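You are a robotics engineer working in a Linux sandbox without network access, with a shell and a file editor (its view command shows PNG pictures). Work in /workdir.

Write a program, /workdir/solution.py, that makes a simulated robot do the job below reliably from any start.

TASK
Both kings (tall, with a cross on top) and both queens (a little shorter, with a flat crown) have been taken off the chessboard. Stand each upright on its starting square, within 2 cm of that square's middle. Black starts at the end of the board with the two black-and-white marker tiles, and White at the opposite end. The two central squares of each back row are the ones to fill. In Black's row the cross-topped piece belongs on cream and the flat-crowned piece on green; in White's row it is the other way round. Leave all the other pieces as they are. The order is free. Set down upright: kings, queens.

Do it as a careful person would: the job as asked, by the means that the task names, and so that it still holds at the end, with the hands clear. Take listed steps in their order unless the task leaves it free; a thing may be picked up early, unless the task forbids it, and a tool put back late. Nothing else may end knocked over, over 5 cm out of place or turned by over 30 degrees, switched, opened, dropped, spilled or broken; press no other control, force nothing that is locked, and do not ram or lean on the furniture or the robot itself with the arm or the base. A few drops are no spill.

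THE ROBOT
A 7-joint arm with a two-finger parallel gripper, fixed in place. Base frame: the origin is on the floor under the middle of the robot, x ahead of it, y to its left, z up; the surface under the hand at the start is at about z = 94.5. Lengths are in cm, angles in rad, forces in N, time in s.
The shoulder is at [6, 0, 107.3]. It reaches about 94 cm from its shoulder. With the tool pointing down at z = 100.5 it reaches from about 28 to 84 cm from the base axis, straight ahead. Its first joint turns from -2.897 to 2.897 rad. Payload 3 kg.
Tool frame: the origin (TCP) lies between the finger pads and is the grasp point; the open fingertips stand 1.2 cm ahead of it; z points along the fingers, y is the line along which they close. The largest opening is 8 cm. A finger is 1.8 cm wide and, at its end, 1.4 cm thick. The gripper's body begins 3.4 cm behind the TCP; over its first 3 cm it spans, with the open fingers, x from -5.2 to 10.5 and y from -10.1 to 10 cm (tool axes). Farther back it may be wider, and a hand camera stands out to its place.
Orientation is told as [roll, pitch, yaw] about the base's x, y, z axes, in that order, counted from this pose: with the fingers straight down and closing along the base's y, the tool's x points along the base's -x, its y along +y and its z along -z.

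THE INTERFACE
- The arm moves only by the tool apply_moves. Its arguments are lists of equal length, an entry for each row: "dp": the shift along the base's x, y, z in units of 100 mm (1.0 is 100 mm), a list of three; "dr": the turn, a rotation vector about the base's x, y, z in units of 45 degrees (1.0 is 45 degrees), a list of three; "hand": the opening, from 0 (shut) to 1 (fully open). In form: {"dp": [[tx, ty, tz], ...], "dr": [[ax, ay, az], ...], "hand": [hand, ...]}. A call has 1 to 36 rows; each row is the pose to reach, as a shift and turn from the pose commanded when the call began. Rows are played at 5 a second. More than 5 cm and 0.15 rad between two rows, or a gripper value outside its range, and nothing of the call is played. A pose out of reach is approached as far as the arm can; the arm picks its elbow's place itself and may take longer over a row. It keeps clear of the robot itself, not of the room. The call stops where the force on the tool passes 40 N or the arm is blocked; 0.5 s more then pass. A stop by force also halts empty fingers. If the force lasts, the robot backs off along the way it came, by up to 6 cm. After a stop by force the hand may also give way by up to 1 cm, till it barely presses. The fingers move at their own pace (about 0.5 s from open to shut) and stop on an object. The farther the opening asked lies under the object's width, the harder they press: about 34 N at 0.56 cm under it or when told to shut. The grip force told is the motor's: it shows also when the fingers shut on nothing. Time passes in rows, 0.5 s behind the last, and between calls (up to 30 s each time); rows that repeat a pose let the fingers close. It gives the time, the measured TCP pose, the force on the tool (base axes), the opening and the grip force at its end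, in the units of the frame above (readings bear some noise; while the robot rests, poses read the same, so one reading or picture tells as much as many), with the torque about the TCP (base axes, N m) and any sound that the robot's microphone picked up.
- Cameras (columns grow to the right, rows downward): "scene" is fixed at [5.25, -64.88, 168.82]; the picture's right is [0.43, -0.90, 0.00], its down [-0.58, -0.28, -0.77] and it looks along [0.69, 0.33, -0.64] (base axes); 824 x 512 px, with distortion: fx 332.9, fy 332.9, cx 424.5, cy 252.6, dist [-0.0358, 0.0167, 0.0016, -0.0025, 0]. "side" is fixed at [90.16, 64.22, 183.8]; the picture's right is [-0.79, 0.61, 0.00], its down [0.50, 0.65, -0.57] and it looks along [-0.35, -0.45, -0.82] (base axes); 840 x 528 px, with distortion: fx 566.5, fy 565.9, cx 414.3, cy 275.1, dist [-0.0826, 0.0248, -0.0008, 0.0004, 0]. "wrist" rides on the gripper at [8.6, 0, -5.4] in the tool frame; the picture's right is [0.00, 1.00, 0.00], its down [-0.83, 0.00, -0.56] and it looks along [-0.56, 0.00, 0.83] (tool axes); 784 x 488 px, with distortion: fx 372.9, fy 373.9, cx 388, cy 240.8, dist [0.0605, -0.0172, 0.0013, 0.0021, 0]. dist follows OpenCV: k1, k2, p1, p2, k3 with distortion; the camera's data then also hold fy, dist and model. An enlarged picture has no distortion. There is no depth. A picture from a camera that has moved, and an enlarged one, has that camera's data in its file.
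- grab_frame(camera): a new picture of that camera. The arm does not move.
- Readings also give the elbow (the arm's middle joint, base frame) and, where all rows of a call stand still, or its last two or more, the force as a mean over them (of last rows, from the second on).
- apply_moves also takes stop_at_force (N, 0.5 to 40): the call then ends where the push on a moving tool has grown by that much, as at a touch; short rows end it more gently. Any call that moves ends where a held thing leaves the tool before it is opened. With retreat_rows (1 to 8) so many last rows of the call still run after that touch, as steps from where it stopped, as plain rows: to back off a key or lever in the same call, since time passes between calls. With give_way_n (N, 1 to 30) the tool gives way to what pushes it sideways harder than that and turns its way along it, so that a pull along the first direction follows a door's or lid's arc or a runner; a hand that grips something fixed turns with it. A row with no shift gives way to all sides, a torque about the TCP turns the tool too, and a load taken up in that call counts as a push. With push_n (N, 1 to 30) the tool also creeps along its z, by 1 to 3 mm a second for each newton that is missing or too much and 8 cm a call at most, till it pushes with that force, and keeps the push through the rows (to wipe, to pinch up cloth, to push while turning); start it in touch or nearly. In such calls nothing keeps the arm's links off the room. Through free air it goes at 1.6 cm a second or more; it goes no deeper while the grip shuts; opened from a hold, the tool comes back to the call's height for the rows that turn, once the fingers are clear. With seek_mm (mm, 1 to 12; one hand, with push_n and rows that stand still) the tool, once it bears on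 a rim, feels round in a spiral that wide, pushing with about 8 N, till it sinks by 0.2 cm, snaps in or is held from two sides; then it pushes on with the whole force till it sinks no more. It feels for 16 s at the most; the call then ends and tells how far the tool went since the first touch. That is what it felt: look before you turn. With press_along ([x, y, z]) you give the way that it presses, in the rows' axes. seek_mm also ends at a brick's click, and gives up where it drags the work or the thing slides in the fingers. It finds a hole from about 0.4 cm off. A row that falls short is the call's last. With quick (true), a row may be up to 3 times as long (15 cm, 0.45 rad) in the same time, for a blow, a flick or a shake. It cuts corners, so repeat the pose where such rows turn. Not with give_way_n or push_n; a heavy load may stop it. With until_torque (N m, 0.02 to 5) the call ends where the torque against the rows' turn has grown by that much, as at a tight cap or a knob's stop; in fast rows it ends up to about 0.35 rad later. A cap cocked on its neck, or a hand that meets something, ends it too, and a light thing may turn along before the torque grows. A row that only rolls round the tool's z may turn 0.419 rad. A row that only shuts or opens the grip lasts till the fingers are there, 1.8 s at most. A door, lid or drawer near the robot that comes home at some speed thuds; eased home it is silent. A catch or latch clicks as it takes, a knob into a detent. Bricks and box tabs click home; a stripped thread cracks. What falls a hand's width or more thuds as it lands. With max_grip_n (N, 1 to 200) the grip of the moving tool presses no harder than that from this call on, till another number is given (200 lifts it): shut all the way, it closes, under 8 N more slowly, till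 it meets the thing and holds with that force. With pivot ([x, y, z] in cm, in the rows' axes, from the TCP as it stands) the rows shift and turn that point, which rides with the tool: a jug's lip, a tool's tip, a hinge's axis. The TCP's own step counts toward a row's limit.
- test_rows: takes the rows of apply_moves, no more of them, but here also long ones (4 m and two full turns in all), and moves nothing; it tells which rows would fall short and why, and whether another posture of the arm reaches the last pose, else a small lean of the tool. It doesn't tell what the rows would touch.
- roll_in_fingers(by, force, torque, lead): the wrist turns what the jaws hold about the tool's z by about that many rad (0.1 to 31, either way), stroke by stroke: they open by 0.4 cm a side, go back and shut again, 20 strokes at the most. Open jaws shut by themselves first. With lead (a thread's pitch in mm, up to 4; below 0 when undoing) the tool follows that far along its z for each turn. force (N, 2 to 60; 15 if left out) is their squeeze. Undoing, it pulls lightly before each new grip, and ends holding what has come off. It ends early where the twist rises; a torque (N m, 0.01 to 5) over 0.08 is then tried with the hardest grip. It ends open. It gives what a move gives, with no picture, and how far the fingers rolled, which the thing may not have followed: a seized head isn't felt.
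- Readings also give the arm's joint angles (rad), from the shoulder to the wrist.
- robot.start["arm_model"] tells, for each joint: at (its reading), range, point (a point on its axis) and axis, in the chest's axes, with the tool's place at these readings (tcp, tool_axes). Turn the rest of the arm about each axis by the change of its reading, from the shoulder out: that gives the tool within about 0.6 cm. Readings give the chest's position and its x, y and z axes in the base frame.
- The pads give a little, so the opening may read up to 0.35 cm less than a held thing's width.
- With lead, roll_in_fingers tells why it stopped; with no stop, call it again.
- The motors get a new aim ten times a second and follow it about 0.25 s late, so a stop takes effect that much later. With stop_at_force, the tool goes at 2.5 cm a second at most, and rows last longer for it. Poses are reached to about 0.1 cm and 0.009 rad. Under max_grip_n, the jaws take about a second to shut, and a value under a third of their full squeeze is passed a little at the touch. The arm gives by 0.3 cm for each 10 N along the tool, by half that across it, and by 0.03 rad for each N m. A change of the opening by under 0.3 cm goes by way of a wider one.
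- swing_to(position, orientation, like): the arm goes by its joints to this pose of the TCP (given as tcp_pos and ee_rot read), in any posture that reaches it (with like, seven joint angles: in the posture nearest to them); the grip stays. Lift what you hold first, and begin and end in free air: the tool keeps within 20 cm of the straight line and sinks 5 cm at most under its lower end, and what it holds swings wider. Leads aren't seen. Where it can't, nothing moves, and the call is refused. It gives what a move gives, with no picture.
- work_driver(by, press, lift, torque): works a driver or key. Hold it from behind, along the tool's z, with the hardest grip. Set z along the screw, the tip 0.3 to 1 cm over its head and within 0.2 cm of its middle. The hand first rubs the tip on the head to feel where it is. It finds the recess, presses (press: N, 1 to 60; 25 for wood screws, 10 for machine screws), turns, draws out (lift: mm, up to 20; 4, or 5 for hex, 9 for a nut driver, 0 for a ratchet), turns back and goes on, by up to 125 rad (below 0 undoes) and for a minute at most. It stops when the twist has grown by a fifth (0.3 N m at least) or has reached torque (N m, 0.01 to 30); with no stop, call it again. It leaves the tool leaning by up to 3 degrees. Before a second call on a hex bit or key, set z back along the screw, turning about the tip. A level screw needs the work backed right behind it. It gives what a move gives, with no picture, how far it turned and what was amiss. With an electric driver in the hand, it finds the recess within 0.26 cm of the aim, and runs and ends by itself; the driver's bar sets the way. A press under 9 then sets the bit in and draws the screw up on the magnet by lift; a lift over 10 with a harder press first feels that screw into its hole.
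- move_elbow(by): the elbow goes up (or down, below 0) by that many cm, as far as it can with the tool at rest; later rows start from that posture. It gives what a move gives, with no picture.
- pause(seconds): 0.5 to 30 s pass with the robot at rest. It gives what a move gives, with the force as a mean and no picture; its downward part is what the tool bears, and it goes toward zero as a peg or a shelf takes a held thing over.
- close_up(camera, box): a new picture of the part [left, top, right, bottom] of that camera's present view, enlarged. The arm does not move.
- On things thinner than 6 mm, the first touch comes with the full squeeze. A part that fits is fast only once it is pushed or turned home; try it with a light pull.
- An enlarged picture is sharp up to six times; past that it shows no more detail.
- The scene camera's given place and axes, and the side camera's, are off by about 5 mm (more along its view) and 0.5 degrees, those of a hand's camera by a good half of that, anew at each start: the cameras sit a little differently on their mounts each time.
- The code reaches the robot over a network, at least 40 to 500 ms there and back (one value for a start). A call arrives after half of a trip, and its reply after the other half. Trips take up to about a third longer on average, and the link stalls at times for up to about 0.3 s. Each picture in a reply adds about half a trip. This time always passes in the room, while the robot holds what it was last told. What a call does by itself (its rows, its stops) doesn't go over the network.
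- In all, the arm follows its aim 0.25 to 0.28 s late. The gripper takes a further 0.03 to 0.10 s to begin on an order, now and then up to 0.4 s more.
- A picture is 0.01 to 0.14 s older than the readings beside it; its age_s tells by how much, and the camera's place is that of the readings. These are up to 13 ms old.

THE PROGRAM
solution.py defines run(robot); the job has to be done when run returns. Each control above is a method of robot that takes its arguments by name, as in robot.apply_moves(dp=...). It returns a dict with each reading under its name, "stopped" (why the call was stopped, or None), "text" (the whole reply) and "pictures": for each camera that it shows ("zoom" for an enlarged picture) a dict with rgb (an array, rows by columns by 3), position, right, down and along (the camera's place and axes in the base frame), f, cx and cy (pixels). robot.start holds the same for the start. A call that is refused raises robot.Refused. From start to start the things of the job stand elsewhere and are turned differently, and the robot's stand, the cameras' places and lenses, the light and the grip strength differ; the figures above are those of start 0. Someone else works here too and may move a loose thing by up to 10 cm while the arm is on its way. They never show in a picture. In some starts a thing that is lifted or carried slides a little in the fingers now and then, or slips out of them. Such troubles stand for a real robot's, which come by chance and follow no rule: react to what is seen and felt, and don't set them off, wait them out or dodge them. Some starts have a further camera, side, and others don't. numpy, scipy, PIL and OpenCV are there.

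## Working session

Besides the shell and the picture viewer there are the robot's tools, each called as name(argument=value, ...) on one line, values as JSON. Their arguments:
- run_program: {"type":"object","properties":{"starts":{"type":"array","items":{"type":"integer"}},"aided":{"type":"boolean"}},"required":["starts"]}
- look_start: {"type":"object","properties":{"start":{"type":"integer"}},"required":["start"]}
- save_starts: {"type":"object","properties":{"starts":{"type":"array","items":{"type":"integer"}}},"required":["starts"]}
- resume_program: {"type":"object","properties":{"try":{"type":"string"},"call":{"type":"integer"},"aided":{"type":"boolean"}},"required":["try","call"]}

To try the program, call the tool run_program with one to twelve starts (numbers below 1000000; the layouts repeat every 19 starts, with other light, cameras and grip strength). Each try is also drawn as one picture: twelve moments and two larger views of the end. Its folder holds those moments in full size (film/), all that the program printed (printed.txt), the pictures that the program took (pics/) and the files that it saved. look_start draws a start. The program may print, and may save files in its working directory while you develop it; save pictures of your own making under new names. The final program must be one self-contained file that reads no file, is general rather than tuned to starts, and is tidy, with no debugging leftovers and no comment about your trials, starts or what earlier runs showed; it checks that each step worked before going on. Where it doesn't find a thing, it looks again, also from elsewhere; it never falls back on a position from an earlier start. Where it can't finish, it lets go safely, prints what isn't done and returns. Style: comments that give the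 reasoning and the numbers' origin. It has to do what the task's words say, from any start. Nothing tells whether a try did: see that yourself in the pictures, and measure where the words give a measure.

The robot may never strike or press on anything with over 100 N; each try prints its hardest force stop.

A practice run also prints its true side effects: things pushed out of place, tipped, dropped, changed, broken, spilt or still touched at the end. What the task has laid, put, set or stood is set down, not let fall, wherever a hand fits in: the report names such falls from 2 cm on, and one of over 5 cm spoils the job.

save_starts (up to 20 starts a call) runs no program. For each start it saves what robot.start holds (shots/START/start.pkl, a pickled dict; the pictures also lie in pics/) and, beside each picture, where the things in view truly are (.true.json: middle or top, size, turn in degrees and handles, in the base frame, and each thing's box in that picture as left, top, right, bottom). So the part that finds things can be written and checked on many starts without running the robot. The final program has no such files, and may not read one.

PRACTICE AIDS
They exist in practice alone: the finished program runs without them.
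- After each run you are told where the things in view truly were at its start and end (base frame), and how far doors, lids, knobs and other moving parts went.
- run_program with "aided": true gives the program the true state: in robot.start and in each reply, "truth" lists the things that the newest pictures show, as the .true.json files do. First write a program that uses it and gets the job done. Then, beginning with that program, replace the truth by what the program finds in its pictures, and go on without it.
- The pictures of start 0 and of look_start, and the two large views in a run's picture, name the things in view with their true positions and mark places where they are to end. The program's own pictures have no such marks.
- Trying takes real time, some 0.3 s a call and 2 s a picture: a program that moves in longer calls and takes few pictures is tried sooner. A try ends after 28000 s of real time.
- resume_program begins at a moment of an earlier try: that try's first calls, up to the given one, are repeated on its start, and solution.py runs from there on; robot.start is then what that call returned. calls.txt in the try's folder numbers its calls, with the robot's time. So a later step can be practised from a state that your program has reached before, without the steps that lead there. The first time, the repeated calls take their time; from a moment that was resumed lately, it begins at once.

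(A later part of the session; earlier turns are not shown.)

```bash
cd /workdir && grep -v "force on the tool changed" runs/026_start34/log.txt | grep -v "examine.*->$" | cut -c1-230
```

```text
survey #1 t=1.3
board [68.2, -38.5, 98.1] 136.0 35 #32 t=54.5
  examine s15 [72.7, 1.2, 94.5]  0.81 -> black queen [72.9, 1.4, 94.5]  s=0.94 [true queen d=[-0.0, -0.1, 0.0] tilt 0]
  examine s17 [71.2, 28.2, 94.5]  0.75 -> black king [71.4, 28.6, 94.5]  s=0.85 [true king d=[0.0, 0.0, -0.0] tilt 0]
  examine s19 [91.9, -21.3, 94.5]  0.62 -> white queen [92.1, -21.2, 94.5]  s=0.65 [true queen d=[-0.2, -0.0, 0.0] tilt 0]
  examine s21 [76.3, 6.0, 94.5]  0.54 -> white king [76.3, 6.3, 94.5]  s=0.63 [true king d=[-0.1, -0.1, -0.0] tilt 0]
PLAN black king 71.3 -> [57.2, -47.0, 98.1] 69.5 [6.7, 0.0] [1.6, 0.6] 5.6s #48 t=102.4
  taken w 1.66 [true king d=[-0.0, -0.0, 0.1] tilt 0] #53 t=120.8
  release at [-0.0, -0.0, 0.0] w 1.66 F [-0.8, 0.2, -1.2] [true king d=[0.0, -0.1, 0.7] tilt 1]
  put [true king d=[-0.1, -0.2, 0.3] tilt 0] #62 t=143.5
  confirm s25 x1 black king [57.2, -47.2, 98.1]  s=0.85 [true king d=[-0.1, -0.0, -0.0] tilt 0]
  confirm s26 x1 black queen [73.0, 1.4, 94.5]  s=0.95 [true queen d=[-0.1, -0.1, 0.0] tilt 0]
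  confirm s27 x1 white queen [92.1, -21.2, 94.5]  s=0.63 [true queen d=[-0.2, 0.0, 0.0] tilt 0]
  confirm s28 x1 white king [76.4, 6.2, 94.5]  s=0.63 [true king d=[-0.2, -0.0, -0.0] tilt 0]
PLAN black queen 67.0 -> [60.0, -49.7, 98.1] 73.4 [6.8, 0.0] [1.5, 1.2] 2.1s #72 t=160.8
  taken w 1.47 [true queen d=[-0.1, -0.0, 0.0] tilt 0] #77 t=175.0
  release at [0.0, 0.0, -0.0] w 1.46 F [0.9, -0.3, 0.0] [true queen d=[-0.1, 0.1, -0.0] tilt 0]
  put [true queen d=[-0.1, 0.1, -0.2] tilt 0] #86 t=197.5
  confirm s31 x1 black queen [59.9, -49.6, 98.1]  s=0.67 [true queen d=[-0.0, 0.0, 0.0] tilt 0]
  confirm s32 x1 white queen [92.0, -21.3, 94.5]  s=0.66 [true queen d=[-0.1, 0.1, 0.0] tilt 0]
  confirm s33 x1 white king [76.4, 6.2, 94.5]  s=0.69 [true king d=[-0.2, -0.0, -0.0] tilt 0]
PLAN white queen 88.6 -> [79.1, -30.0, 98.1] 79.0 [6.8, 30.0] [1.1, -0.2] 4.4s #93 t=207.9
  taken w 1.48 [true queen d=[0.0, -0.1, 0.0] tilt 0] #100 t=228.9
     ! 101 apply_moves 231.6 [89.34, -20.17, 111.72] w 0.0 ['stopped in row 10: the held thing left the tool; the commanded pose is now the measured one']
   MOVED 101 apply_moves 231.6 chess queen [91.9, -21.2, 98.8] -> [84.7, -17.5, 95.9] tilt 94 tcp [91.94, -21.17, 101.27] [89.34, -20.17, 111.72]
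PRINT Setback: a move ended early (stopped in row 10: the held thing left the tool; the commanded pose is now the measured one).
  release at [-2.5, 1.0, 10.4] w 0.0 F [0.0, 0.6, 0.1] [true queen d=[-4.6, 2.7, -13.3] tilt 94]
  confirm s35 x3 LOST white queen [89.3, -20.2, 94.5]  s=0.94 [true queen d=[-4.6, 2.7, -2.9] tilt 94]
  confirm s38 x1 white king [76.4, 6.3, 94.5]  s=0.67 [true king d=[-0.2, -0.1, -0.0] tilt 0]
  examine s42 [88.7, -19.2, 96.1] lying 0.68 -> white queen [88.7, -19.4, 96.1] lying [-0.9, 0.4, -0.1] s=0.71 [true queen d=[-0.2, -0.1, 0.2] tilt 94]
PLAN white queen 84.9 -> [71.8, 17.0, 94.5] 68.0 [5.2, 80.0] [-0.2, -0.2] 2.5s #123 t=277.9
  taken w 1.0 [true queen d=[-0.2, 0.1, 0.2] tilt 93] #129 t=294.6
   MOVED 130 apply_moves 298.4 chess queen [84.8, -17.4, 95.9] -> [82.9, -16.4, 114.9] tilt 93 tcp [84.11, -17.07, 96.27] [82.22, -16.03, 115.32]
   MOVED 131 swing_to 300.3 chess queen [82.9, -16.4, 114.9] -> [76.3, -5.6, 119.8] tilt 80 tcp [82.22, -16.03, 115.32] [75.63, -5.55, 120.25]
   MOVED 132 swing_to 302.1 chess queen [76.3, -5.6, 119.8] -> [71.6, 5.5, 120.6] tilt 46 tcp [75.63, -5.55, 120.25] [71.05, 5.5, 121.34]
     ! 137 apply_moves 316.3 [71.42, 17.43, 101.42] w 0.99 ['the forearm leant on something, up to 47 N', 'hardest press of base, trunk or arm so far: 46 N', 'stops so far: 1', 'stopped in row 12: the arm was blocked (forearm on s
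  release at [0.1, 0.1, 1.7] w 0.99 F [0.0, 0.0, 1.5] [true queen d=[0.4, -0.2, 1.8] tilt 1]
     ! 138 apply_moves 317.9 [71.51, 17.42, 101.43] w 3.98 ['the forearm leant on something, up to 20 N', 'hardest press of base, trunk or arm so far: 46 N', 'stops so far: 1']
     ! 139 apply_moves 321.9 [64.78, 21.69, 115.17] w 3.98 ['the forearm leant on something, up to 11 N', 'hardest press of base, trunk or arm so far: 46 N', 'stops so far: 1']
  put [true queen d=[0.3, 0.5, -0.2] tilt 0] #139 t=321.9
     ! 140 swing_to 324.5 [62.89, 9.56, 119.98] w 3.98 ['hardest press of base, trunk or arm so far: 46 N', 'stops so far: 1']
     ! 141 swing_to 326.2 [61.58, 5.61, 119.21] w 3.98 ['hardest press of base, trunk or arm so far: 46 N', 'stops so far: 1']
     ! 142 swing_to 328.0 [65.04, 5.31, 117.98] w 3.98 ['hardest press of base, trunk or arm so far: 46 N', 'stops so far: 1']
  confirm s46 x1 white king [76.4, 6.2, 94.5]  s=0.68 [true king d=[-0.2, -0.0, -0.0] tilt 0]
     ! 144 swing_to 330.6 [60.77, 14.05, 118.0] w 3.98 ['hardest press of base, trunk or arm so far: 46 N', 'stops so far: 1']
  confirm s47 x1 white queen [72.3, 17.5, 94.5]  s=0.62 [true queen d=[-0.2, 0.0, 0.0] tilt 0]
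PLAN white queen 68.5 -> [79.1, -30.0, 98.1] 79.0 [6.8, 20.0] [1.4, 0.3] 1.7s #145 t=330.6
     ! 146 swing_to 337.5 [69.95, 18.9, 116.85] w 3.98 ['hardest press of base, trunk or arm so far: 46 N', 'stops so far: 1']
     ! 147 apply_moves 339.6 [71.23, 18.0, 106.77] w 3.98 ['hardest press of base, trunk or arm so far: 46 N', 'stops so far: 1']
     ! 149 apply_moves 343.5 [71.86, 17.53, 101.3] w 3.98 ['hardest press of base, trunk or arm so far: 46 N', 'stops so far: 1']
     ! 150 apply_moves 346.7 [71.86, 17.54, 101.34] w 1.52 ['hardest press of base, trunk or arm so far: 46 N', 'stops so far: 1']
  taken w 1.52 [true queen d=[0.2, -0.1, 0.0] tilt 0] #150 t=346.7
     ! 151 apply_moves 349.9 [69.65, 19.12, 117.03] w 1.52 ['hardest press of base, trunk or arm so far: 46 N', 'stops so far: 1']
     ! 152 swing_to 352.2 [79.24, -28.88, 116.92] w 0.0 ['heard: thud', 'hardest press of base, trunk or arm so far: 46 N', 'stops so far: 1', 'stopped: the held thing left the tool; the commanded pose is now the measured one']
   MOVED 152 swing_to 352.2 chess queen [69.8, 19.0, 114.5] -> [56.9, -3.8, 95.9] tilt 94 tcp [69.65, 19.12, 117.03] [79.24, -28.88, 116.92]
PRINT Setback: a swing ended early (the held thing left the tool; the commanded pose is now the measured one).
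  release at None w 0.0 F [0.0, -1.2, 0.6] [true queen d=[-19.3, -20.7, -12.0] tilt 0]
     ! 153 apply_moves 353.8 [79.28, -28.54, 116.94] w 4.0 ['hardest press of base, trunk or arm so far: 46 N', 'stops so far: 1']
   MOVED 153 apply_moves 353.8 chess queen [56.9, -3.8, 95.9] -> [55.8, -4.4, 95.9] tilt 94 tcp [79.24, -28.88, 116.92] [79.28, -28.54, 116.94]
     ! 154 swing_to 358.4 [64.92, 5.2, 118.06] w 4.0 ['hardest press of base, trunk or arm so far: 46 N', 'stops so far: 1']
  confirm s49 x1 white king [76.4, 6.2, 94.5]  s=0.69 [true king d=[-0.2, -0.0, -0.0] tilt 0]
PLAN white king 70.7 -> [76.3, -27.2, 98.1] 75.4 [6.7, 10.0] [1.5, 0.4] 0.9s #155 t=358.4
     ! 156 swing_to 361.6 [72.05, 6.51, 118.59] w 4.0 ['hardest press of base, trunk or arm so far: 46 N', 'stops so far: 1']
     ! 157 swing_to 363.5 [76.63, 7.63, 116.79] w 4.0 ['hardest press of base, trunk or arm so far: 46 N', 'stops so far: 1']
     ! 158 apply_moves 365.5 [76.52, 6.87, 106.66] w 4.0 ['hardest press of base, trunk or arm so far: 46 N', 'stops so far: 1']
     ! 160 apply_moves 369.2 [76.32, 6.45, 101.19] w 4.0 ['hardest press of base, trunk or arm so far: 46 N', 'stops so far: 1']
     ! 161 apply_moves 370.2 [76.26, 6.29, 101.18] w 4.0 ['hardest press of base, trunk or arm so far: 46 N', 'stops so far: 1']
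     ! 162 apply_moves 373.2 [76.26, 6.3, 101.17] w 1.67 ['hardest press of base, trunk or arm so far: 46 N', 'stops so far: 1']
  taken w 1.67 [true king d=[-0.1, -0.1, 0.1] tilt 0] #162 t=373.2
     ! 163 apply_moves 376.5 [76.33, 7.7, 116.89] w 1.75 ['hardest press of base, trunk or arm so far: 46 N', 'stops so far: 1']
   MOVED 163 apply_moves 376.5 chess king [76.2, 6.2, 99.4] -> [76.7, 9.4, 111.5] tilt 22 tcp [76.26, 6.3, 101.17] [76.33, 7.7, 116.89]
     ! 164 swing_to 377.7 [76.49, 7.48, 116.89] w 0.0 ['heard: thud', 'hardest press of base, trunk or arm so far: 46 N', 'stops so far: 1', 'stopped: the held thing left the tool; the commanded pose is now the measured one']
   MOVED 164 swing_to 377.7 chess king [76.7, 9.4, 111.5] -> [73.2, 18.7, 95.7] tilt 95 tcp [76.33, 7.7, 116.89] [76.49, 7.48, 116.89]
PRINT Setback: a swing ended early (the held thing left the tool; the commanded pose is now the measured one).
  release at None w 0.0 F [0.9, -1.7, -0.2] [true king d=[-3.3, 11.2, -18.7] tilt 95]
     ! 165 apply_moves 379.2 [76.42, 7.65, 116.9] w 3.99 ['hardest press of base, trunk or arm so far: 46 N', 'stops so far: 1']
     ! 166 swing_to 382.1 [65.11, 6.23, 118.05] w 3.99 ['hardest press of base, trunk or arm so far: 46 N', 'stops so far: 1']
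     ! 168 swing_to 385.6 [73.7, -3.67, 117.96] w 3.99 ['hardest press of base, trunk or arm so far: 46 N', 'stops so far: 1']
     ! 170 swing_to 388.6 [80.11, 5.04, 120.77] w 3.99 ['hardest press of base, trunk or arm so far: 46 N', 'stops so far: 1']
  confirm s51 x3 LOST white king [76.5, 7.5, 94.5]  s=0.56 [true king d=[-3.3, 11.2, -3.6] tilt 95]
     ! 172 swing_to 393.4 [65.75, 6.36, 123.59] w 3.99 ['hardest press of base, trunk or arm so far: 46 N', 'stops so far: 1']
     ! 174 swing_to 396.9 [74.84, -3.22, 123.48] w 3.99 ['hardest press of base, trunk or arm so far: 46 N', 'stops so far: 1']
     ! 176 swing_to 402.5 [72.57, 17.57, 123.47] w 3.99 ['hardest press of base, trunk or arm so far: 46 N', 'stops so far: 1']
     ! 178 swing_to 407.6 [51.32, 29.98, 127.16] w 3.99 ['hardest press of base, trunk or arm so far: 46 N', 'stops so far: 1']
     ! 179 swing_to 410.0 [28.16, 28.69, 117.96] w 3.99 ['hardest press of base, trunk or arm so far: 46 N', 'stops so far: 1']
     ! 181 swing_to 412.2 [31.9, 15.12, 117.98] w 3.99 ['hardest press of base, trunk or arm so far: 46 N', 'stops so far: 1']
     ! 183 swing_to 414.8 [52.38, 5.45, 122.88] w 3.99 ['hardest press of base, trunk or arm so far: 46 N', 'stops so far: 1']
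     ! 184 swing_to 416.8 [67.71, -18.6, 117.98] w 3.99 ['hardest press of base, trunk or arm so far: 46 N', 'stops so far: 1']
     ! 186 swing_to 428.2 [50.12, -3.59, 122.24] w 3.99 ['hardest press of base, trunk or arm so far: 46 N', 'stops so far: 1']
     ! 188 swing_to 432.3 [56.12, -9.38, 122.22] w 3.99 ['hardest press of base, trunk or arm so far: 46 N', 'stops so far: 1']
  examine s60 [58.1, -7.9, 96.1] lying 0.75 -> white king [58.2, -8.0, 96.1] lying [-0.6, 0.8, -0.1] s=0.63 [true queen d=[0.3, -0.4, 0.2] tilt 94]
PLAN white king 52.8 -> [72.6, 13.9, 94.5] 68.0 [5.2, 70.0] [1.0, 0.8] 2.6s #189 t=432.3
     ! 190 swing_to 440.8 [53.4, -0.92, 115.26] w 3.99 ['hardest press of base, trunk or arm so far: 46 N', 'stops so far: 1']
     ! 191 apply_moves 443.0 [54.54, -2.64, 101.63] w 3.99 ['hardest press of base, trunk or arm so far: 46 N', 'stops so far: 1']
  release at [-0.0, 0.0, 1.0] w 3.99 F [-1.1, 0.9, 1.3] [true queen d=[0.4, -0.6, 1.2] tilt 94]
     ! 194 apply_moves 448.3 [55.34, -3.81, 97.24] w 3.99 ['hardest press of base, trunk or arm so far: 46 N', 'stops so far: 1']
     ! 195 apply_moves 451.9 [53.5, -1.13, 115.23] w 3.99 ['hardest press of base, trunk or arm so far: 46 N', 'stops so far: 1']
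     ! 196 swing_to 454.6 [50.33, -3.7, 122.23] w 3.99 ['hardest press of base, trunk or arm so far: 46 N', 'stops so far: 1']
  confirm s63 x1 white king [58.3, -7.9, 96.1] lying [-0.6, 0.8, -0.1] s=0.63 [true queen d=[0.1, -0.5, 0.2] tilt 94]
PLAN white king 52.9 -> [72.6, 14.0, 94.5] 68.0 [5.2, 70.0] [0.7, 0.8] 2.4s #197 t=454.6
     ! 198 swing_to 460.2 [53.68, -0.87, 115.29] w 3.99 ['hardest press of base, trunk or arm so far: 46 N', 'stops so far: 1']
     ! 199 apply_moves 462.4 [54.64, -2.51, 101.72] w 3.99 ['hardest press of base, trunk or arm so far: 46 N', 'stops so far: 1']
  release at [0.1, 0.0, 1.2] w 3.99 F [0.8, 0.0, 1.2] [true queen d=[0.1, -0.3, 1.0] tilt 94]
     ! 202 apply_moves 467.6 [55.67, -4.08, 97.44] w 3.99 ['hardest press of base, trunk or arm so far: 46 N', 'stops so far: 1']
     ! 203 apply_moves 471.2 [53.64, -1.32, 115.27] w 3.99 ['hardest press of base, trunk or arm so far: 46 N', 'stops so far: 1']
     ! 204 swing_to 474.0 [50.57, -3.65, 122.19] w 3.99 ['hardest press of base, trunk or arm so far: 46 N', 'stops so far: 1']
  confirm s65 x1 white king [58.3, -8.0, 96.1] lying [-0.6, 0.8, -0.1] s=0.62 [true queen d=[0.2, -0.4, 0.2] tilt 94]
PLAN white king 52.9 -> [72.6, 13.9, 94.5] 68.0 [5.2, 70.0] [0.4, 0.8] 3.0s #205 t=474.0
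     ! 206 swing_to 480.3 [53.6, -0.91, 115.34] w 3.99 ['hardest press of base, trunk or arm so far: 46 N', 'stops so far: 1']
     ! 207 apply_moves 482.5 [54.7, -2.59, 101.59] w 3.99 ['hardest press of base, trunk or arm so far: 46 N', 'stops so far: 1']
  release at [-0.1, 0.1, 0.9] w 3.99 F [0.9, 0.2, -0.4] [true queen d=[0.5, -0.7, 1.2] tilt 94]
     ! 210 apply_moves 487.9 [55.27, -3.67, 97.16] w 3.99 ['hardest press of base, trunk or arm so far: 46 N', 'stops so far: 1']
     ! 211 apply_moves 491.5 [53.59, -1.2, 115.35] w 3.99 ['hardest press of base, trunk or arm so far: 46 N', 'stops so far: 1']
     ! 212 swing_to 494.3 [50.49, -3.76, 122.28] w 3.99 ['hardest press of base, trunk or arm so far: 46 N', 'stops so far: 1']
  confirm s67 x1 white king [58.4, -8.0, 96.1] lying [-0.6, 0.8, -0.1] s=0.62 [true queen d=[0.1, -0.4, 0.2] tilt 94]
PLAN white king 53.0 -> [72.6, 13.9, 94.5] 68.0 [7.1, 70.0] [0.4, 0.3] 3.0s #213 t=494.3
     ! 214 swing_to 500.6 [52.58, 0.71, 117.22] w 3.99 ['hardest press of base, trunk or arm so far: 46 N', 'stops so far: 1']
     ! 215 apply_moves 503.0 [53.71, -0.78, 101.67] w 3.99 ['hardest press of base, trunk or arm so far: 46 N', 'stops so far: 1']
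     ! 217 apply_moves 506.9 [54.44, -2.4, 96.24] w 3.99 ['hardest press of base, trunk or arm so far: 46 N', 'stops so far: 1']
     ! 218 apply_moves 510.1 [54.44, -2.41, 96.25] w 1.42 ['hardest press of base, trunk or arm so far: 46 N', 'stops so far: 1']
  taken w 1.42 [true queen d=[0.2, -0.2, 0.1] tilt 93] #218 t=510.1
     ! 219 apply_moves 514.1 [52.42, 0.48, 117.24] w 1.42 ['hardest press of base, trunk or arm so far: 46 N', 'stops so far: 1']
   MOVED 219 apply_moves 514.1 chess queen [55.8, -4.4, 95.8] -> [53.8, -1.5, 116.9] tilt 93 tcp [54.44, -2.41, 96.25] [52.42, 0.48, 117.24]
     ! 220 swing_to 516.3 [55.23, 1.19, 121.95] w 1.42 ['hardest press of base, trunk or arm so far: 46 N', 'stops so far: 1']
   MOVED 220 swing_to 516.3 chess queen [53.8, -1.5, 116.9] -> [57.6, 0.8, 121.7] tilt 93 tcp [52.42, 0.48, 117.24] [55.23, 1.19, 121.95]
     ! 221 swing_to 518.4 [60.63, 6.48, 123.31] w 1.42 ['hardest press of base, trunk or arm so far: 46 N', 'stops so far: 1']
   MOVED 221 swing_to 518.4 chess queen [57.6, 0.8, 121.7] -> [62.4, 7.2, 121.8] tilt 56 tcp [55.23, 1.19, 121.95] [60.63, 6.48, 123.31]
     ! 222 swing_to 520.6 [65.94, 17.55, 117.25] w 1.42 ['hardest press of base, trunk or arm so far: 46 N', 'stops so far: 1']
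     ! 224 apply_moves 522.2 [65.3, 17.7, 116.97] w 1.42 ['hardest press of base, trunk or arm so far: 46 N', 'stops so far: 1']
< truncated lines 130-460 >
... press of base, trunk or arm so far: 46 N', 'stops so far: 1']
     ! 700 swing_to 1582.7 [24.27, -44.6, 118.01] w 3.98 ['hardest press of base, trunk or arm so far: 46 N', 'stops so far: 1']
     ! 702 swing_to 1585.7 [54.43, -24.65, 118.58] w 3.98 ['hardest press of base, trunk or arm so far: 46 N', 'stops so far: 1']
     ! 703 swing_to 1588.0 [64.59, 14.38, 117.99] w 3.98 ['hardest press of base, trunk or arm so far: 46 N', 'stops so far: 1']
     ! 705 swing_to 1591.5 [73.91, 5.16, 117.99] w 3.98 ['hardest press of base, trunk or arm so far: 46 N', 'stops so far: 1']
     ! 707 swing_to 1594.4 [45.05, 15.91, 128.75] w 3.98 ['hardest press of base, trunk or arm so far: 46 N', 'stops so far: 1']
     ! 708 swing_to 1596.6 [19.04, 9.38, 124.99] w 3.98 ['hardest press of base, trunk or arm so far: 46 N', 'stops so far: 1']
     ! 710 swing_to 1599.8 [41.23, -2.78, 130.53] w 3.98 ['hardest press of base, trunk or arm so far: 46 N', 'stops so far: 1']
     ! 711 swing_to 1602.2 [44.39, -41.05, 128.2] w 3.98 ['hardest press of base, trunk or arm so far: 46 N', 'stops so far: 1']
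     ! 712 swing_to 1605.5 [6.15, -74.01, 118.04] w 3.98 ['hardest press of base, trunk or arm so far: 46 N', 'stops so far: 1']
     ! 714 swing_to 1609.1 [41.17, -47.87, 125.48] w 3.98 ['hardest press of base, trunk or arm so far: 46 N', 'stops so far: 1']
     ! 715 swing_to 1612.1 [46.24, -12.86, 125.6] w 3.98 ['hardest press of base, trunk or arm so far: 46 N', 'stops so far: 1']
     ! 716 swing_to 1614.0 [31.4, 7.42, 118.02] w 3.98 ['hardest press of base, trunk or arm so far: 46 N', 'stops so far: 1']
     ! 718 swing_to 1621.5 [31.32, -12.28, 118.02] w 3.98 ['hardest press of base, trunk or arm so far: 46 N', 'stops so far: 1']
     ! 720 swing_to 1623.4 [28.29, -5.87, 121.71] w 3.98 ['hardest press of base, trunk or arm so far: 46 N', 'stops so far: 1']
     ! 722 swing_to 1637.4 [24.68, -20.68, 122.53] w 3.98 ['hardest press of base, trunk or arm so far: 46 N', 'stops so far: 1']
     ! 723 swing_to 1640.2 [11.85, -32.63, 122.2] w 3.98 ['hardest press of base, trunk or arm so far: 46 N', 'stops so far: 1']
     ! 725 swing_to 1644.2 [8.19, -41.16, 122.28] w 3.98 ['hardest press of base, trunk or arm so far: 46 N', 'stops so far: 1']
     ! 727 swing_to 1647.6 [15.54, -56.39, 124.09] w 3.98 ['hardest press of base, trunk or arm so far: 46 N', 'stops so far: 1']
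     ! 728 swing_to 1649.8 [23.78, -69.04, 118.78] w 3.98 ['hardest press of base, trunk or arm so far: 46 N', 'stops so far: 1']
     ! 730 swing_to 1654.7 [27.4, -78.46, 122.41] w 3.98 ['hardest press of base, trunk or arm so far: 46 N', 'stops so far: 1']
     ! 732 swing_to 1658.6 [59.57, -33.3, 130.6] w 3.98 ['hardest press of base, trunk or arm so far: 46 N', 'stops so far: 1']
     ! 733 swing_to 1661.6 [45.48, 8.14, 130.58] w 3.98 ['hardest press of base, trunk or arm so far: 46 N', 'stops so far: 1']
     ! 734 swing_to 1663.8 [15.8, 16.15, 122.14] w 3.98 ['hardest press of base, trunk or arm so far: 46 N', 'stops so far: 1']
     ! 736 swing_to 1666.7 [30.47, 5.97, 123.47] w 3.98 ['hardest press of base, trunk or arm so far: 46 N', 'stops so far: 1']
     ! 737 swing_to 1668.9 [33.43, -16.52, 123.48] w 3.98 ['hardest press of base, trunk or arm so far: 46 N', 'stops so far: 1']
     ! 738 swing_to 1671.1 [15.62, -37.88, 122.18] w 3.98 ['hardest press of base, trunk or arm so far: 46 N', 'stops so far: 1']
     ! 740 swing_to 1675.5 [12.23, -45.82, 122.22] w 3.98 ['hardest press of base, trunk or arm so far: 46 N', 'stops so far: 1']
     ! 742 swing_to 1680.3 [12.69, -24.3, 122.72] w 3.98 ['hardest press of base, trunk or arm so far: 46 N', 'stops so far: 1']
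     ! 744 swing_to 1682.4 [13.53, -35.52, 122.26] w 3.98 ['hardest press of base, trunk or arm so far: 46 N', 'stops so far: 1']
     ! 746 swing_to 1686.4 [9.99, -43.19, 122.22] w 3.98 ['hardest press of base, trunk or arm so far: 46 N', 'stops so far: 1']
PLAN white queen 74.9 -> [77.8, 4.7, 94.5] 72.0 [6.8, -10.0] [-0.1, 1.5] 3.5s #747 t=1686.4
     ! 748 swing_to 1693.8 [54.67, -34.22, 122.84] w 3.98 ['hardest press of base, trunk or arm so far: 46 N', 'stops so far: 1']
     ! 749 swing_to 1696.2 [77.79, 16.36, 116.9] w 3.98 ['hardest press of base, trunk or arm so far: 46 N', 'stops so far: 1']
     ! 750 apply_moves 1699.0 [78.37, 16.94, 106.8] w 3.98 ['hardest press of base, trunk or arm so far: 46 N', 'stops so far: 1']
     ! 752 apply_moves 1702.7 [78.99, 17.32, 101.38] w 3.98 ['hardest press of base, trunk or arm so far: 46 N', 'stops so far: 1']
     ! 753 apply_moves 1703.8 [78.82, 17.34, 101.31] w 3.98 ['hardest press of base, trunk or arm so far: 46 N', 'stops so far: 1']
     ! 754 apply_moves 1707.0 [78.83, 17.35, 101.3] w 1.42 ['hardest press of base, trunk or arm so far: 46 N', 'stops so far: 1']
  taken w 1.42 [true queen d=[-0.2, -0.2, 0.0] tilt 1] #754 t=1707.0
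     ! 755 apply_moves 1710.2 [77.84, 16.37, 116.83] w 1.42 ['hardest press of base, trunk or arm so far: 46 N', 'stops so far: 1']
   MOVED 755 apply_moves 1710.2 chess king [75.1, 16.6, 99.5] -> [70.4, 15.7, 95.7] tilt 95 tcp [78.83, 17.35, 101.3] [77.84, 16.37, 116.83]
     ! 756 swing_to 1711.6 [76.89, 3.59, 116.88] w 1.4 ['hardest press of base, trunk or arm so far: 46 N', 'stops so far: 1']
     ! 758 apply_moves 1718.2 [77.78, 4.7, 103.95] w 1.4 ['hardest press of base, trunk or arm so far: 46 N', 'stops so far: 1']
     ! 759 apply_moves 1721.4 [77.74, 4.65, 101.84] w 1.4 ['hardest press of base, trunk or arm so far: 46 N', 'stops so far: 1']
  release at [-0.0, -0.0, -0.0] w 1.4 F [-0.2, -0.1, 0.6] [true queen d=[-0.1, -0.1, 0.0] tilt 1]
     ! 761 apply_moves 1725.9 [77.75, 4.64, 101.27] w 4.0 ['hardest press of base, trunk or arm so far: 46 N', 'stops so far: 1']
     ! 762 apply_moves 1729.1 [76.93, 3.67, 116.85] w 4.0 ['hardest press of base, trunk or arm so far: 46 N', 'stops so far: 1']
  put [true queen d=[-0.2, -0.2, -0.2] tilt 0] #762 t=1729.1
     ! 763 swing_to 1731.3 [66.4, 4.0, 117.99] w 4.0 ['hardest press of base, trunk or arm so far: 46 N', 'stops so far: 1']
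  confirm s281 x1 white queen [77.8, 4.6, 94.5]  s=0.68 [true queen d=[-0.2, -0.1, 0.0] tilt 0]
     ! 765 swing_to 1733.7 [65.48, 14.25, 123.55] w 4.0 ['hardest press of base, trunk or arm so far: 46 N', 'stops so far: 1']
     ! 767 swing_to 1736.8 [72.98, 6.41, 123.52] w 4.0 ['hardest press of base, trunk or arm so far: 46 N', 'stops so far: 1']
     ! 769 swing_to 1741.5 [68.59, 24.6, 123.57] w 4.0 ['hardest press of base, trunk or arm so far: 46 N', 'stops so far: 1']
     ! 771 swing_to 1755.6 [65.79, 14.41, 122.2] w 4.0 ['hardest press of base, trunk or arm so far: 46 N', 'stops so far: 1']
     ! 773 swing_to 1759.9 [73.96, 11.53, 122.24] w 4.0 ['hardest press of base, trunk or arm so far: 46 N', 'stops so far: 1']
  examine s285 [75.4, 16.5, 96.1] lying 0.77 -> white king [75.1, 16.6, 96.1] lying [-1.0, -0.2, -0.1] s=0.82 [true king d=[0.0, 0.0, 0.0] tilt 95]
PLAN white queen 72.0 -> [79.1, -30.0, 98.1] 79.0 [6.8, 20.0] [1.4, 0.0] 0.7s #774 t=1759.9
     ! 775 swing_to 1762.8 [75.84, 6.48, 116.93] w 4.0 ['hardest press of base, trunk or arm so far: 46 N', 'stops so far: 1']
     ! 776 apply_moves 1764.8 [77.04, 5.31, 106.87] w 4.0 ['hardest press of base, trunk or arm so far: 46 N', 'stops so far: 1']
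     ! 778 apply_moves 1768.6 [77.48, 4.63, 101.33] w 4.0 ['hardest press of base, trunk or arm so far: 46 N', 'stops so far: 1']
     ! 779 apply_moves 1771.6 [77.48, 4.63, 101.36] w 1.51 ['hardest press of base, trunk or arm so far: 46 N', 'stops so far: 1']
  taken w 1.51 [true queen d=[0.1, -0.1, 0.0] tilt 0] #779 t=1771.6
     ! 780 apply_moves 1774.9 [75.64, 6.45, 116.97] w 1.51 ['hardest press of base, trunk or arm so far: 46 N', 'stops so far: 1']
     ! 781 swing_to 1777.2 [79.11, -29.97, 116.85] w 1.51 ['hardest press of base, trunk or arm so far: 46 N', 'stops so far: 1']
     ! 783 apply_moves 1782.3 [79.15, -30.07, 107.72] w 1.51 ['hardest press of base, trunk or arm so far: 46 N', 'stops so far: 1']
     ! 784 apply_moves 1785.5 [79.12, -29.97, 105.58] w 1.51 ['hardest press of base, trunk or arm so far: 46 N', 'stops so far: 1']
  release at [-0.0, -0.0, -0.0] w 1.5 F [0.3, 0.9, -0.8] [true queen d=[0.1, -0.0, -0.0] tilt 0]
     ! 786 apply_moves 1790.2 [79.09, -30.0, 104.95] w 3.32 ['hardest press of base, trunk or arm so far: 46 N', 'stops so far: 1']
     ! 787 apply_moves 1793.1 [79.17, -29.99, 116.93] w 3.32 ['hardest press of base, trunk or arm so far: 46 N', 'stops so far: 1']
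  put [true queen d=[0.1, -0.0, -0.2] tilt 0] #787 t=1793.1
     ! 788 swing_to 1798.4 [68.5, -25.59, 121.6] w 3.32 ['hardest press of base, trunk or arm so far: 46 N', 'stops so far: 1']
  confirm s289 x1 white queen [79.4, -30.1, 98.1]  s=0.74 [true queen d=[-0.2, 0.1, 0.0] tilt 0]
     ! 790 swing_to 1801.0 [65.44, 14.49, 122.24] w 3.32 ['hardest press of base, trunk or arm so far: 46 N', 'stops so far: 1']
  confirm s290 x1 white king [75.2, 16.6, 96.1] lying [-1.0, -0.2, -0.1] s=0.75 [true king d=[-0.0, 0.0, 0.0] tilt 95]
PLAN white king 71.1 -> [73.5, 8.2, 94.5] 68.0 [5.2, 70.0] [1.0, 0.8] 3.1s #791 t=1801.0
     ! 792 swing_to 1806.4 [68.33, 15.13, 118.36] w 3.32 ['hardest press of base, trunk or arm so far: 46 N', 'stops so far: 1']
     ! 793 swing_to 1808.2 [66.81, 14.92, 115.3] w 3.32 ['hardest press of base, trunk or arm so far: 46 N', 'stops so far: 1']
     ! 794 apply_moves 1810.4 [68.94, 15.33, 101.75] w 4.02 ['hardest press of base, trunk or arm so far: 46 N', 'stops so far: 1']
     ! 796 apply_moves 1814.3 [70.09, 15.67, 96.32] w 4.02 ['hardest press of base, trunk or arm so far: 46 N', 'stops so far: 1']
     ! 797 apply_moves 1817.7 [70.08, 15.65, 96.24] w 1.09 ['hardest press of base, trunk or arm so far: 46 N', 'stops so far: 1']
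  taken w 1.09 [true king d=[-0.1, -0.0, 0.0] tilt 95] #797 t=1817.7
     ! 798 apply_moves 1821.1 [67.55, 15.22, 111.06] w 0.0 ['hardest press of base, trunk or arm so far: 46 N', 'stops so far: 1', 'stopped in row 14: the held thing left the tool; the commanded pose is now the measured one']
PRINT Setback: a move ended early (stopped in row 14: the held thing left the tool; the commanded pose is now the measured one).
  release at [-2.6, -0.5, 14.8] w 0.0 F [0.5, -0.6, 1.4] [true king d=[1.0, -3.3, -9.2] tilt 1]
     ! 799 apply_moves 1822.7 [67.55, 15.23, 110.94] w 4.01 ['hardest press of base, trunk or arm so far: 46 N', 'stops so far: 1']
     ! 800 apply_moves 1824.1 [66.9, 14.97, 115.17] w 4.01 ['hardest press of base, trunk or arm so far: 46 N', 'stops so far: 1']
     ! 801 swing_to 1825.8 [56.38, 12.48, 118.01] w 4.01 ['hardest press of base, trunk or arm so far: 46 N', 'stops so far: 1']
     ! 803 swing_to 1829.4 [66.32, 3.82, 118.06] w 4.01 ['hardest press of base, trunk or arm so far: 46 N', 'stops so far: 1']
     ! 805 swing_to 1831.7 [72.74, 6.33, 119.28] w 4.01 ['hardest press of base, trunk or arm so far: 46 N', 'stops so far: 1']
     ! 806 swing_to 1833.5 [76.2, 7.6, 117.97] w 4.01 ['hardest press of base, trunk or arm so far: 46 N', 'stops so far: 1']
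  confirm s292 x3 LOST white king [67.6, 15.2, 94.5]  s=0.62 [true king d=[1.0, -3.2, -0.0] tilt 0]
     ! 808 swing_to 1836.8 [67.99, 11.13, 122.59] w 4.01 ['hardest press of base, trunk or arm so far: 46 N', 'stops so far: 1']
     ! 809 swing_to 1839.4 [57.05, 12.66, 123.57] w 4.01 ['hardest press of base, trunk or arm so far: 46 N', 'stops so far: 1']
     ! 811 swing_to 1844.0 [75.05, 7.52, 123.53] w 4.01 ['hardest press of base, trunk or arm so far: 46 N', 'stops so far: 1']
     ! 813 swing_to 1850.8 [64.96, 25.72, 123.55] w 4.01 ['hardest press of base, trunk or arm so far: 46 N', 'stops so far: 1']
     ! 815 swing_to 1858.6 [57.27, 9.58, 118.03] w 4.01 ['hardest press of base, trunk or arm so far: 46 N', 'stops so far: 1']
     ! 817 swing_to 1862.3 [66.79, 0.65, 117.99] w 4.01 ['hardest press of base, trunk or arm so far: 46 N', 'stops so far: 1']
  examine s298 [68.5, 11.7, 94.5]  0.63 -> white king [68.6, 12.0, 94.5]  s=0.58 [true king d=[-0.1, -0.0, -0.0] tilt 0]
PLAN white king 63.7 -> [76.3, -27.2, 98.1] 75.4 [6.7, 10.0] [1.5, 0.4] 0.9s #818 t=1862.3
     ! 819 swing_to 1865.7 [69.37, 13.2, 116.82] w 4.01 ['hardest press of base, trunk or arm so far: 46 N', 'stops so far: 1']
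     ! 820 apply_moves 1867.7 [68.83, 12.47, 106.68] w 4.01 ['hardest press of base, trunk or arm so far: 46 N', 'stops so far: 1']
     ! 822 apply_moves 1871.4 [68.59, 12.02, 101.14] w 4.01 ['hardest press of base, trunk or arm so far: 46 N', 'stops so far: 1']
     ! 823 apply_moves 1874.4 [68.58, 12.02, 101.18] w 1.66 ['hardest press of base, trunk or arm so far: 46 N', 'stops so far: 1']
  taken w 1.66 [true king d=[-0.1, -0.1, 0.1] tilt 0] #823 t=1874.4
     ! 824 apply_moves 1877.6 [69.33, 13.31, 116.77] w 1.66 ['hardest press of base, trunk or arm so far: 46 N', 'stops so far: 1']
     ! 825 swing_to 1881.5 [76.3, -27.31, 116.8] w 1.66 ['hardest press of base, trunk or arm so far: 46 N', 'stops so far: 1']
     ! 827 apply_moves 1886.6 [76.38, -27.35, 107.6] w 1.66 ['hardest press of base, trunk or arm so far: 46 N', 'stops so far: 1']
     ! 828 apply_moves 1889.8 [76.41, -27.26, 105.36] w 1.66 ['hardest press of base, trunk or arm so far: 46 N', 'stops so far: 1']
  release at [-0.0, 0.0, 0.0] w 1.66 F [0.1, 0.1, 0.2] [true king d=[0.1, -0.1, 0.7] tilt 0]
     ! 830 apply_moves 1894.1 [76.3, -27.25, 104.79] w 2.86 ['hardest press of base, trunk or arm so far: 46 N', 'stops so far: 1']
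     ! 831 apply_moves 1896.7 [76.38, -27.38, 116.74] w 2.86 ['hardest press of base, trunk or arm so far: 46 N', 'stops so far: 1']
  put [true king d=[0.1, -0.1, 0.3] tilt 0] #831 t=1896.7
     ! 832 swing_to 1900.4 [65.77, -31.89, 121.61] w 2.86 ['hardest press of base, trunk or arm so far: 46 N', 'stops so far: 1']
  confirm s302 x1 white king [76.4, -27.3, 98.1]  s=0.73 [true king d=[-0.0, -0.0, -0.0] tilt 0]
PLAN none #833 t=1900.4
     ! 834 swing_to 1903.3 [48.82, -47.04, 121.56] w 2.86 ['hardest press of base, trunk or arm so far: 46 N', 'stops so far: 1']
  confirm s303 x1 black queen [59.9, -49.6, 98.1]  s=0.65 [true queen d=[-0.0, -0.0, 0.0] tilt 0]
     ! 836 swing_to 1906.0 [46.02, -44.69, 121.63] w 2.86 ['hardest press of base, trunk or arm so far: 46 N', 'stops so far: 1']
  confirm s304 x1 black king [57.2, -47.1, 98.1]  s=0.76 [true king d=[-0.1, -0.1, -0.0] tilt 0]
     ! 838 swing_to 1908.3 [68.15, -28.5, 121.55] w 2.86 ['hardest press of base, trunk or arm so far: 46 N', 'stops so far: 1']
  confirm s305 x1 white queen [79.4, -30.0, 98.1]  s=0.74 [true queen d=[-0.2, -0.0, 0.0] tilt 0]
     ! 840 swing_to 1910.7 [65.97, -31.91, 121.53] w 2.86 ['hardest press of base, trunk or arm so far: 46 N', 'stops so far: 1']
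  confirm s306 x1 white king [76.5, -27.2, 98.1]  s=0.71 [true king d=[-0.1, -0.1, -0.0] tilt 0]
END #841 t=1910.7 307
```

```bash
cd /workdir && for s in 20 6 8 11 12; do echo == $s; grep -v "force on the tool changed" runs/026_start$s/log.txt | grep -E "PLAN|release|MOVED|PRINT|!|put|hopped" | cut -c1-200; done
```

```text
== 20
PLAN white queen 27.6 HOP [41.7, -4.3, 94.5] 36.0 [6.8, 10.0] [1.5, 1.5] 6.4s #50 t=103.1
  release at [0.1, -0.0, 0.0] w 1.43 F [0.2, -0.3, 0.1] [true queen d=[-0.2, -0.1, -0.0] tilt 1]
  hopped [true queen d=[-0.0, -0.1, -0.2] tilt 0] #61 t=135.7
PLAN white queen 36.1 -> [52.1, 25.2, 98.1] 52.6 [6.8, 0.0] [1.6, 1.5] 2.7s #71 t=147.9
  release at [-0.0, 0.0, -0.0] w 1.4 F [-0.8, 0.0, 0.3] [true queen d=[-0.0, 0.0, 0.1] tilt 0]
  put [true queen d=[-0.0, 0.1, -0.2] tilt 0] #85 t=184.0
PLAN white king 62.4 -> [56.0, 25.3, 98.1] 56.1 [6.7, 0.0] [1.6, 1.5] 2.4s #94 t=193.5
  release at [0.1, 0.0, 0.3] w 1.66 F [0.6, 0.1, 0.8] [true king d=[-0.0, -0.0, 0.4] tilt 0]
  put [true king d=[0.1, 0.0, 0.3] tilt 0] #108 t=225.1
PLAN black king 90.3 HOP [73.4, -9.3, 94.5] 68.0 [6.7, 40.0] [0.6, 0.6] 4.9s #115 t=234.2
  release at [0.0, 0.0, -0.0] w 1.67 F [0.3, -0.2, 0.6] [true king d=[0.0, -0.0, 0.7] tilt 0]
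  hopped [true king d=[0.0, 0.1, 0.3] tilt 0] #125 t=271.8
PLAN black king 67.9 -> [55.6, 52.7, 98.1] 72.4 [6.7, 0.0] [1.6, 0.6] 1.5s #131 t=280.1
  release at [0.1, -0.0, 0.0] w 1.65 F [-0.1, -0.7, 0.2] [true king d=[-0.1, 0.1, 0.7] tilt 1]
  put [true king d=[0.0, 0.2, 0.3] tilt 0] #147 t=314.4
PLAN black queen 73.4 -> [51.6, 52.7, 98.1] 69.7 [6.8, 0.0] [1.6, 1.3] 0.9s #152 t=321.5
  release at [-0.1, -0.0, 0.0] w 1.42 F [-0.5, -0.6, 0.3] [true queen d=[0.0, -0.0, 0.1] tilt 0]
  put [true queen d=[-0.1, -0.1, -0.2] tilt 0] #166 t=355.2
PLAN none #168 t=359.2
== 6
PLAN white queen 49.3 -> [58.1, 10.2, 98.1] 53.1 [6.8, 0.0] [1.6, 1.5] 6.0s #48 t=100.7
  release at [-0.0, -0.0, 0.0] w 1.41 F [-1.0, -1.0, 0.5] [true queen d=[-0.2, 0.0, 0.0] tilt 1]
  put [true queen d=[-0.2, 0.1, -0.2] tilt 0] #61 t=138.8
PLAN black king 79.8 HOP [69.7, -6.4, 94.5] 64.0 [6.7, 20.0] [1.3, 1.3] 2.6s #69 t=148.5
  release at [-0.1, 0.1, -0.1] w 1.68 F [0.6, -0.5, -0.1] [true king d=[-0.1, 0.1, 0.8] tilt 1]
  hopped [true king d=[-0.1, 0.2, 0.3] tilt 0] #80 t=182.3
PLAN white king 76.8 HOP [76.7, -13.5, 94.5] 72.0 [6.7, -10.0] [1.5, 1.5] 3.0s #89 t=194.7
  release at [0.0, -0.0, -0.1] w 1.66 F [-0.7, 0.1, 0.0] [true king d=[-0.1, -0.0, 0.8] tilt 0]
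  hopped [true king d=[-0.1, -0.1, 0.3] tilt 0] #100 t=223.6
PLAN black queen 85.7 -> [52.9, -10.1, 94.5] 48.0 [6.8, 25.0] [1.3, 1.3] 4.4s #107 t=232.2
  release at [0.0, -0.0, -0.0] w 1.52 F [-0.4, 0.7, -0.7] [true queen d=[0.1, -0.1, -0.1] tilt 0]
  put [true queen d=[0.1, -0.0, -0.2] tilt 0] #123 t=277.6
PLAN black queen 48.2 -> [57.6, 37.7, 98.1] 63.9 [6.8, 0.0] [1.6, 1.5] 2.2s #129 t=286.4
  release at [0.0, -0.1, -0.0] w 1.45 F [-0.6, -0.3, -0.1] [true queen d=[0.1, 0.0, 0.0] tilt 0]
  put [true queen d=[0.2, -0.1, -0.2] tilt 0] #142 t=321.2
PLAN black king 63.8 -> [61.5, 37.7, 98.1] 67.1 [6.7, 0.0] [1.6, 0.4] 1.7s #148 t=330.4
  release at [-0.0, -0.0, -0.0] w 1.66 F [0.0, 0.8, 0.1] [true king d=[-0.0, 0.0, 0.6] tilt 0]
  put [true king d=[-0.0, -0.0, 0.3] tilt 0] #161 t=364.8
PLAN white king 72.0 -> [62.0, 10.3, 98.1] 57.0 [6.7, 0.0] [1.6, 1.5] 0.8s #165 t=371.1
  release at [-0.0, -0.0, 0.0] w 1.65 F [-0.1, 0.3, -0.3] [true king d=[-0.1, 0.1, 0.7] tilt 0]
  put [true king d=[-0.1, -0.1, 0.3] tilt 0] #178 t=403.4
PLAN none #180 t=405.3
== 8
PLAN white queen 51.8 -> [53.3, -24.6, 98.0] 53.3 [6.8, 0.0] [1.6, 1.5] 6.2s #49 t=88.8
  release at [-0.0, 0.0, -0.0] w 1.37 F [-1.1, -0.4, -0.8] [true queen d=[-0.3, 0.2, 0.1] tilt 0]
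  put [true queen d=[-0.3, 0.2, -0.1] tilt 0] #62 t=124.6
PLAN white king 70.4 -> [56.1, -27.3, 98.0] 57.1 [6.7, 0.0] [1.6, 1.5] 2.2s #71 t=134.0
  release at [-0.1, 0.0, -0.0] w 1.66 F [1.3, 0.2, 0.3] [true king d=[-0.1, 0.0, 0.8] tilt 0]
  put [true king d=[-0.2, 0.1, 0.4] tilt 0] #85 t=166.1
PLAN black queen 89.2 -> [46.9, -43.9, 94.4] 60.0 [6.8, 35.0] [1.1, 1.3] 5.2s #92 t=173.9
  release at [-0.0, -0.1, -0.0] w 1.51 F [-0.1, -0.2, 0.2] [true queen d=[-0.0, -0.1, 0.1] tilt 0]
  put [true queen d=[0.0, -0.2, -0.1] tilt 0] #109 t=218.1
PLAN black queen 60.2 -> [72.3, -4.8, 98.0] 66.5 [6.8, 0.0] [1.6, 1.5] 1.5s #115 t=225.6
  release at [0.0, 0.0, 0.0] w 1.41 F [0.6, -0.7, 0.5] [true queen d=[-0.0, -0.4, 0.2] tilt 6]
  put [true queen d=[-0.0, -0.5, -0.1] tilt 0] #129 t=258.0
PLAN black king 81.9 HOP [57.6, -50.2, 94.4] 72.0 [6.7, -20.0] [1.4, 1.4] 1.5s #133 t=265.2
  release at [-0.0, -0.0, 0.0] w 1.69 F [0.0, 0.9, 0.8] [true king d=[-0.3, 0.1, 0.8] tilt 1]
  hopped [true king d=[-0.4, 0.0, 0.4] tilt 0] #143 t=291.1
PLAN black king 71.8 -> [75.2, -7.5, 98.0] 69.6 [6.7, 0.0] [1.6, 0.3] 1.1s #145 t=292.9
  release at [-0.0, -0.0, 0.1] w 1.64 F [-0.1, 1.0, 0.0] [true king d=[-0.2, -0.2, 0.7] tilt 6]
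  put [true king d=[-0.2, -0.8, 0.4] tilt 0] #158 t=324.1
PLAN none #160 t=326.0
== 11
PLAN white queen 47.7 -> [69.9, 20.2, 98.1] 67.0 [6.8, 0.0] [1.6, 1.5] 5.6s #52 t=97.7
  release at [0.0, 0.0, -0.0] w 1.44 F [-0.5, -0.6, 0.4] [true queen d=[-0.1, -0.0, 0.0] tilt 0]
  put [true queen d=[-0.1, -0.0, -0.2] tilt 0] #66 t=133.7
PLAN black king 72.0 -> [73.3, 47.7, 98.1] 82.5 [6.7, 25.0] [0.4, -0.8] 2.0s #74 t=141.0
  release at [-0.0, -0.0, -0.0] w 1.64 F [1.0, -1.0, 0.8] [true king d=[-0.0, -0.0, 0.8] tilt 1]
  put [true king d=[-0.0, 0.1, 0.3] tilt 0] #91 t=181.1
PLAN black queen 76.4 -> [69.4, 47.7, 98.1] 79.3 [6.8, 20.0] [1.4, 0.1] 1.5s #97 t=191.4
  release at [-0.0, -0.0, -0.0] w 1.47 F [-0.2, -0.2, 0.1] [true queen d=[-0.0, -0.0, 0.0] tilt 0]
  put [true queen d=[-0.0, 0.0, -0.2] tilt 0] #115 t=229.2
PLAN white king 77.8 HOP [78.0, -2.4, 94.5] 72.0 [6.7, -10.0] [1.5, 1.5] 1.6s #119 t=236.9
  release at [-0.0, 0.0, 0.1] w 1.68 F [0.5, 1.0, 0.5] [true king d=[0.0, 0.0, 0.6] tilt 0]
  hopped [true king d=[0.0, 0.0, 0.3] tilt 0] #129 t=260.9
PLAN white king 72.1 -> [73.8, 20.3, 98.1] 70.8 [6.7, 0.0] [1.6, 1.5] 0.9s #131 t=262.6
  release at [0.0, 0.1, 0.0] w 1.66 F [0.3, -0.5, 0.9] [true king d=[-0.0, 0.0, 0.6] tilt 0]
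  put [true king d=[-0.0, 0.0, 0.3] tilt 0] #146 t=294.1
PLAN none #148 t=296.0
== 12
PLAN white queen 32.4 -> [52.9, 25.3, 98.1] 53.3 [6.8, 0.0] [1.6, 1.5] 6.0s #50 t=90.4
  release at [-0.0, 0.0, -0.0] w 1.46 F [0.9, 0.5, 0.4] [true queen d=[-0.2, -0.0, 0.0] tilt 1]
  put [true queen d=[-0.2, 0.1, -0.2] tilt 0] #64 t=127.9
PLAN white king 52.4 -> [56.8, 25.4, 98.1] 56.8 [6.7, 0.0] [1.6, 1.5] 2.5s #73 t=137.3
  release at [0.0, 0.0, -0.0] w 1.66 F [-1.6, 0.6, 0.3] [true king d=[-0.1, 0.0, 0.7] tilt 0]
  put [true king d=[-0.1, 0.0, 0.3] tilt 0] #87 t=170.4
PLAN black king 86.3 HOP [78.0, -2.5, 94.5] 72.0 [6.7, 30.0] [1.2, 1.2] 2.3s #94 t=177.6
  release at [0.0, -0.0, -0.1] w 1.66 F [-0.2, 0.5, 0.9] [true king d=[0.0, 0.0, 0.8] tilt 0]
  hopped [true king d=[-0.1, -0.0, 0.3] tilt 0] #106 t=209.2
PLAN black king 71.9 -> [56.3, 52.8, 98.1] 72.9 [6.7, 0.0] [1.6, 0.6] 1.8s #112 t=216.7
  release at [-0.0, 0.1, 0.0] w 1.68 F [-0.4, -0.1, 0.2] [true king d=[0.1, -0.1, 0.7] tilt 0]
  put [true king d=[0.1, 0.0, 0.3] tilt 0] #125 t=248.6
PLAN black queen 68.9 -> [52.4, 52.7, 98.1] 70.2 [6.8, 0.0] [1.6, 1.3] 0.9s #129 t=253.8
  release at [0.0, 0.0, 0.0] w 1.45 F [0.7, 0.1, -0.1] [true queen d=[0.1, -0.0, 0.0] tilt 0]
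  put [true queen d=[0.2, -0.0, -0.2] tilt 0] #142 t=284.8
PLAN none #144 t=288.8
```

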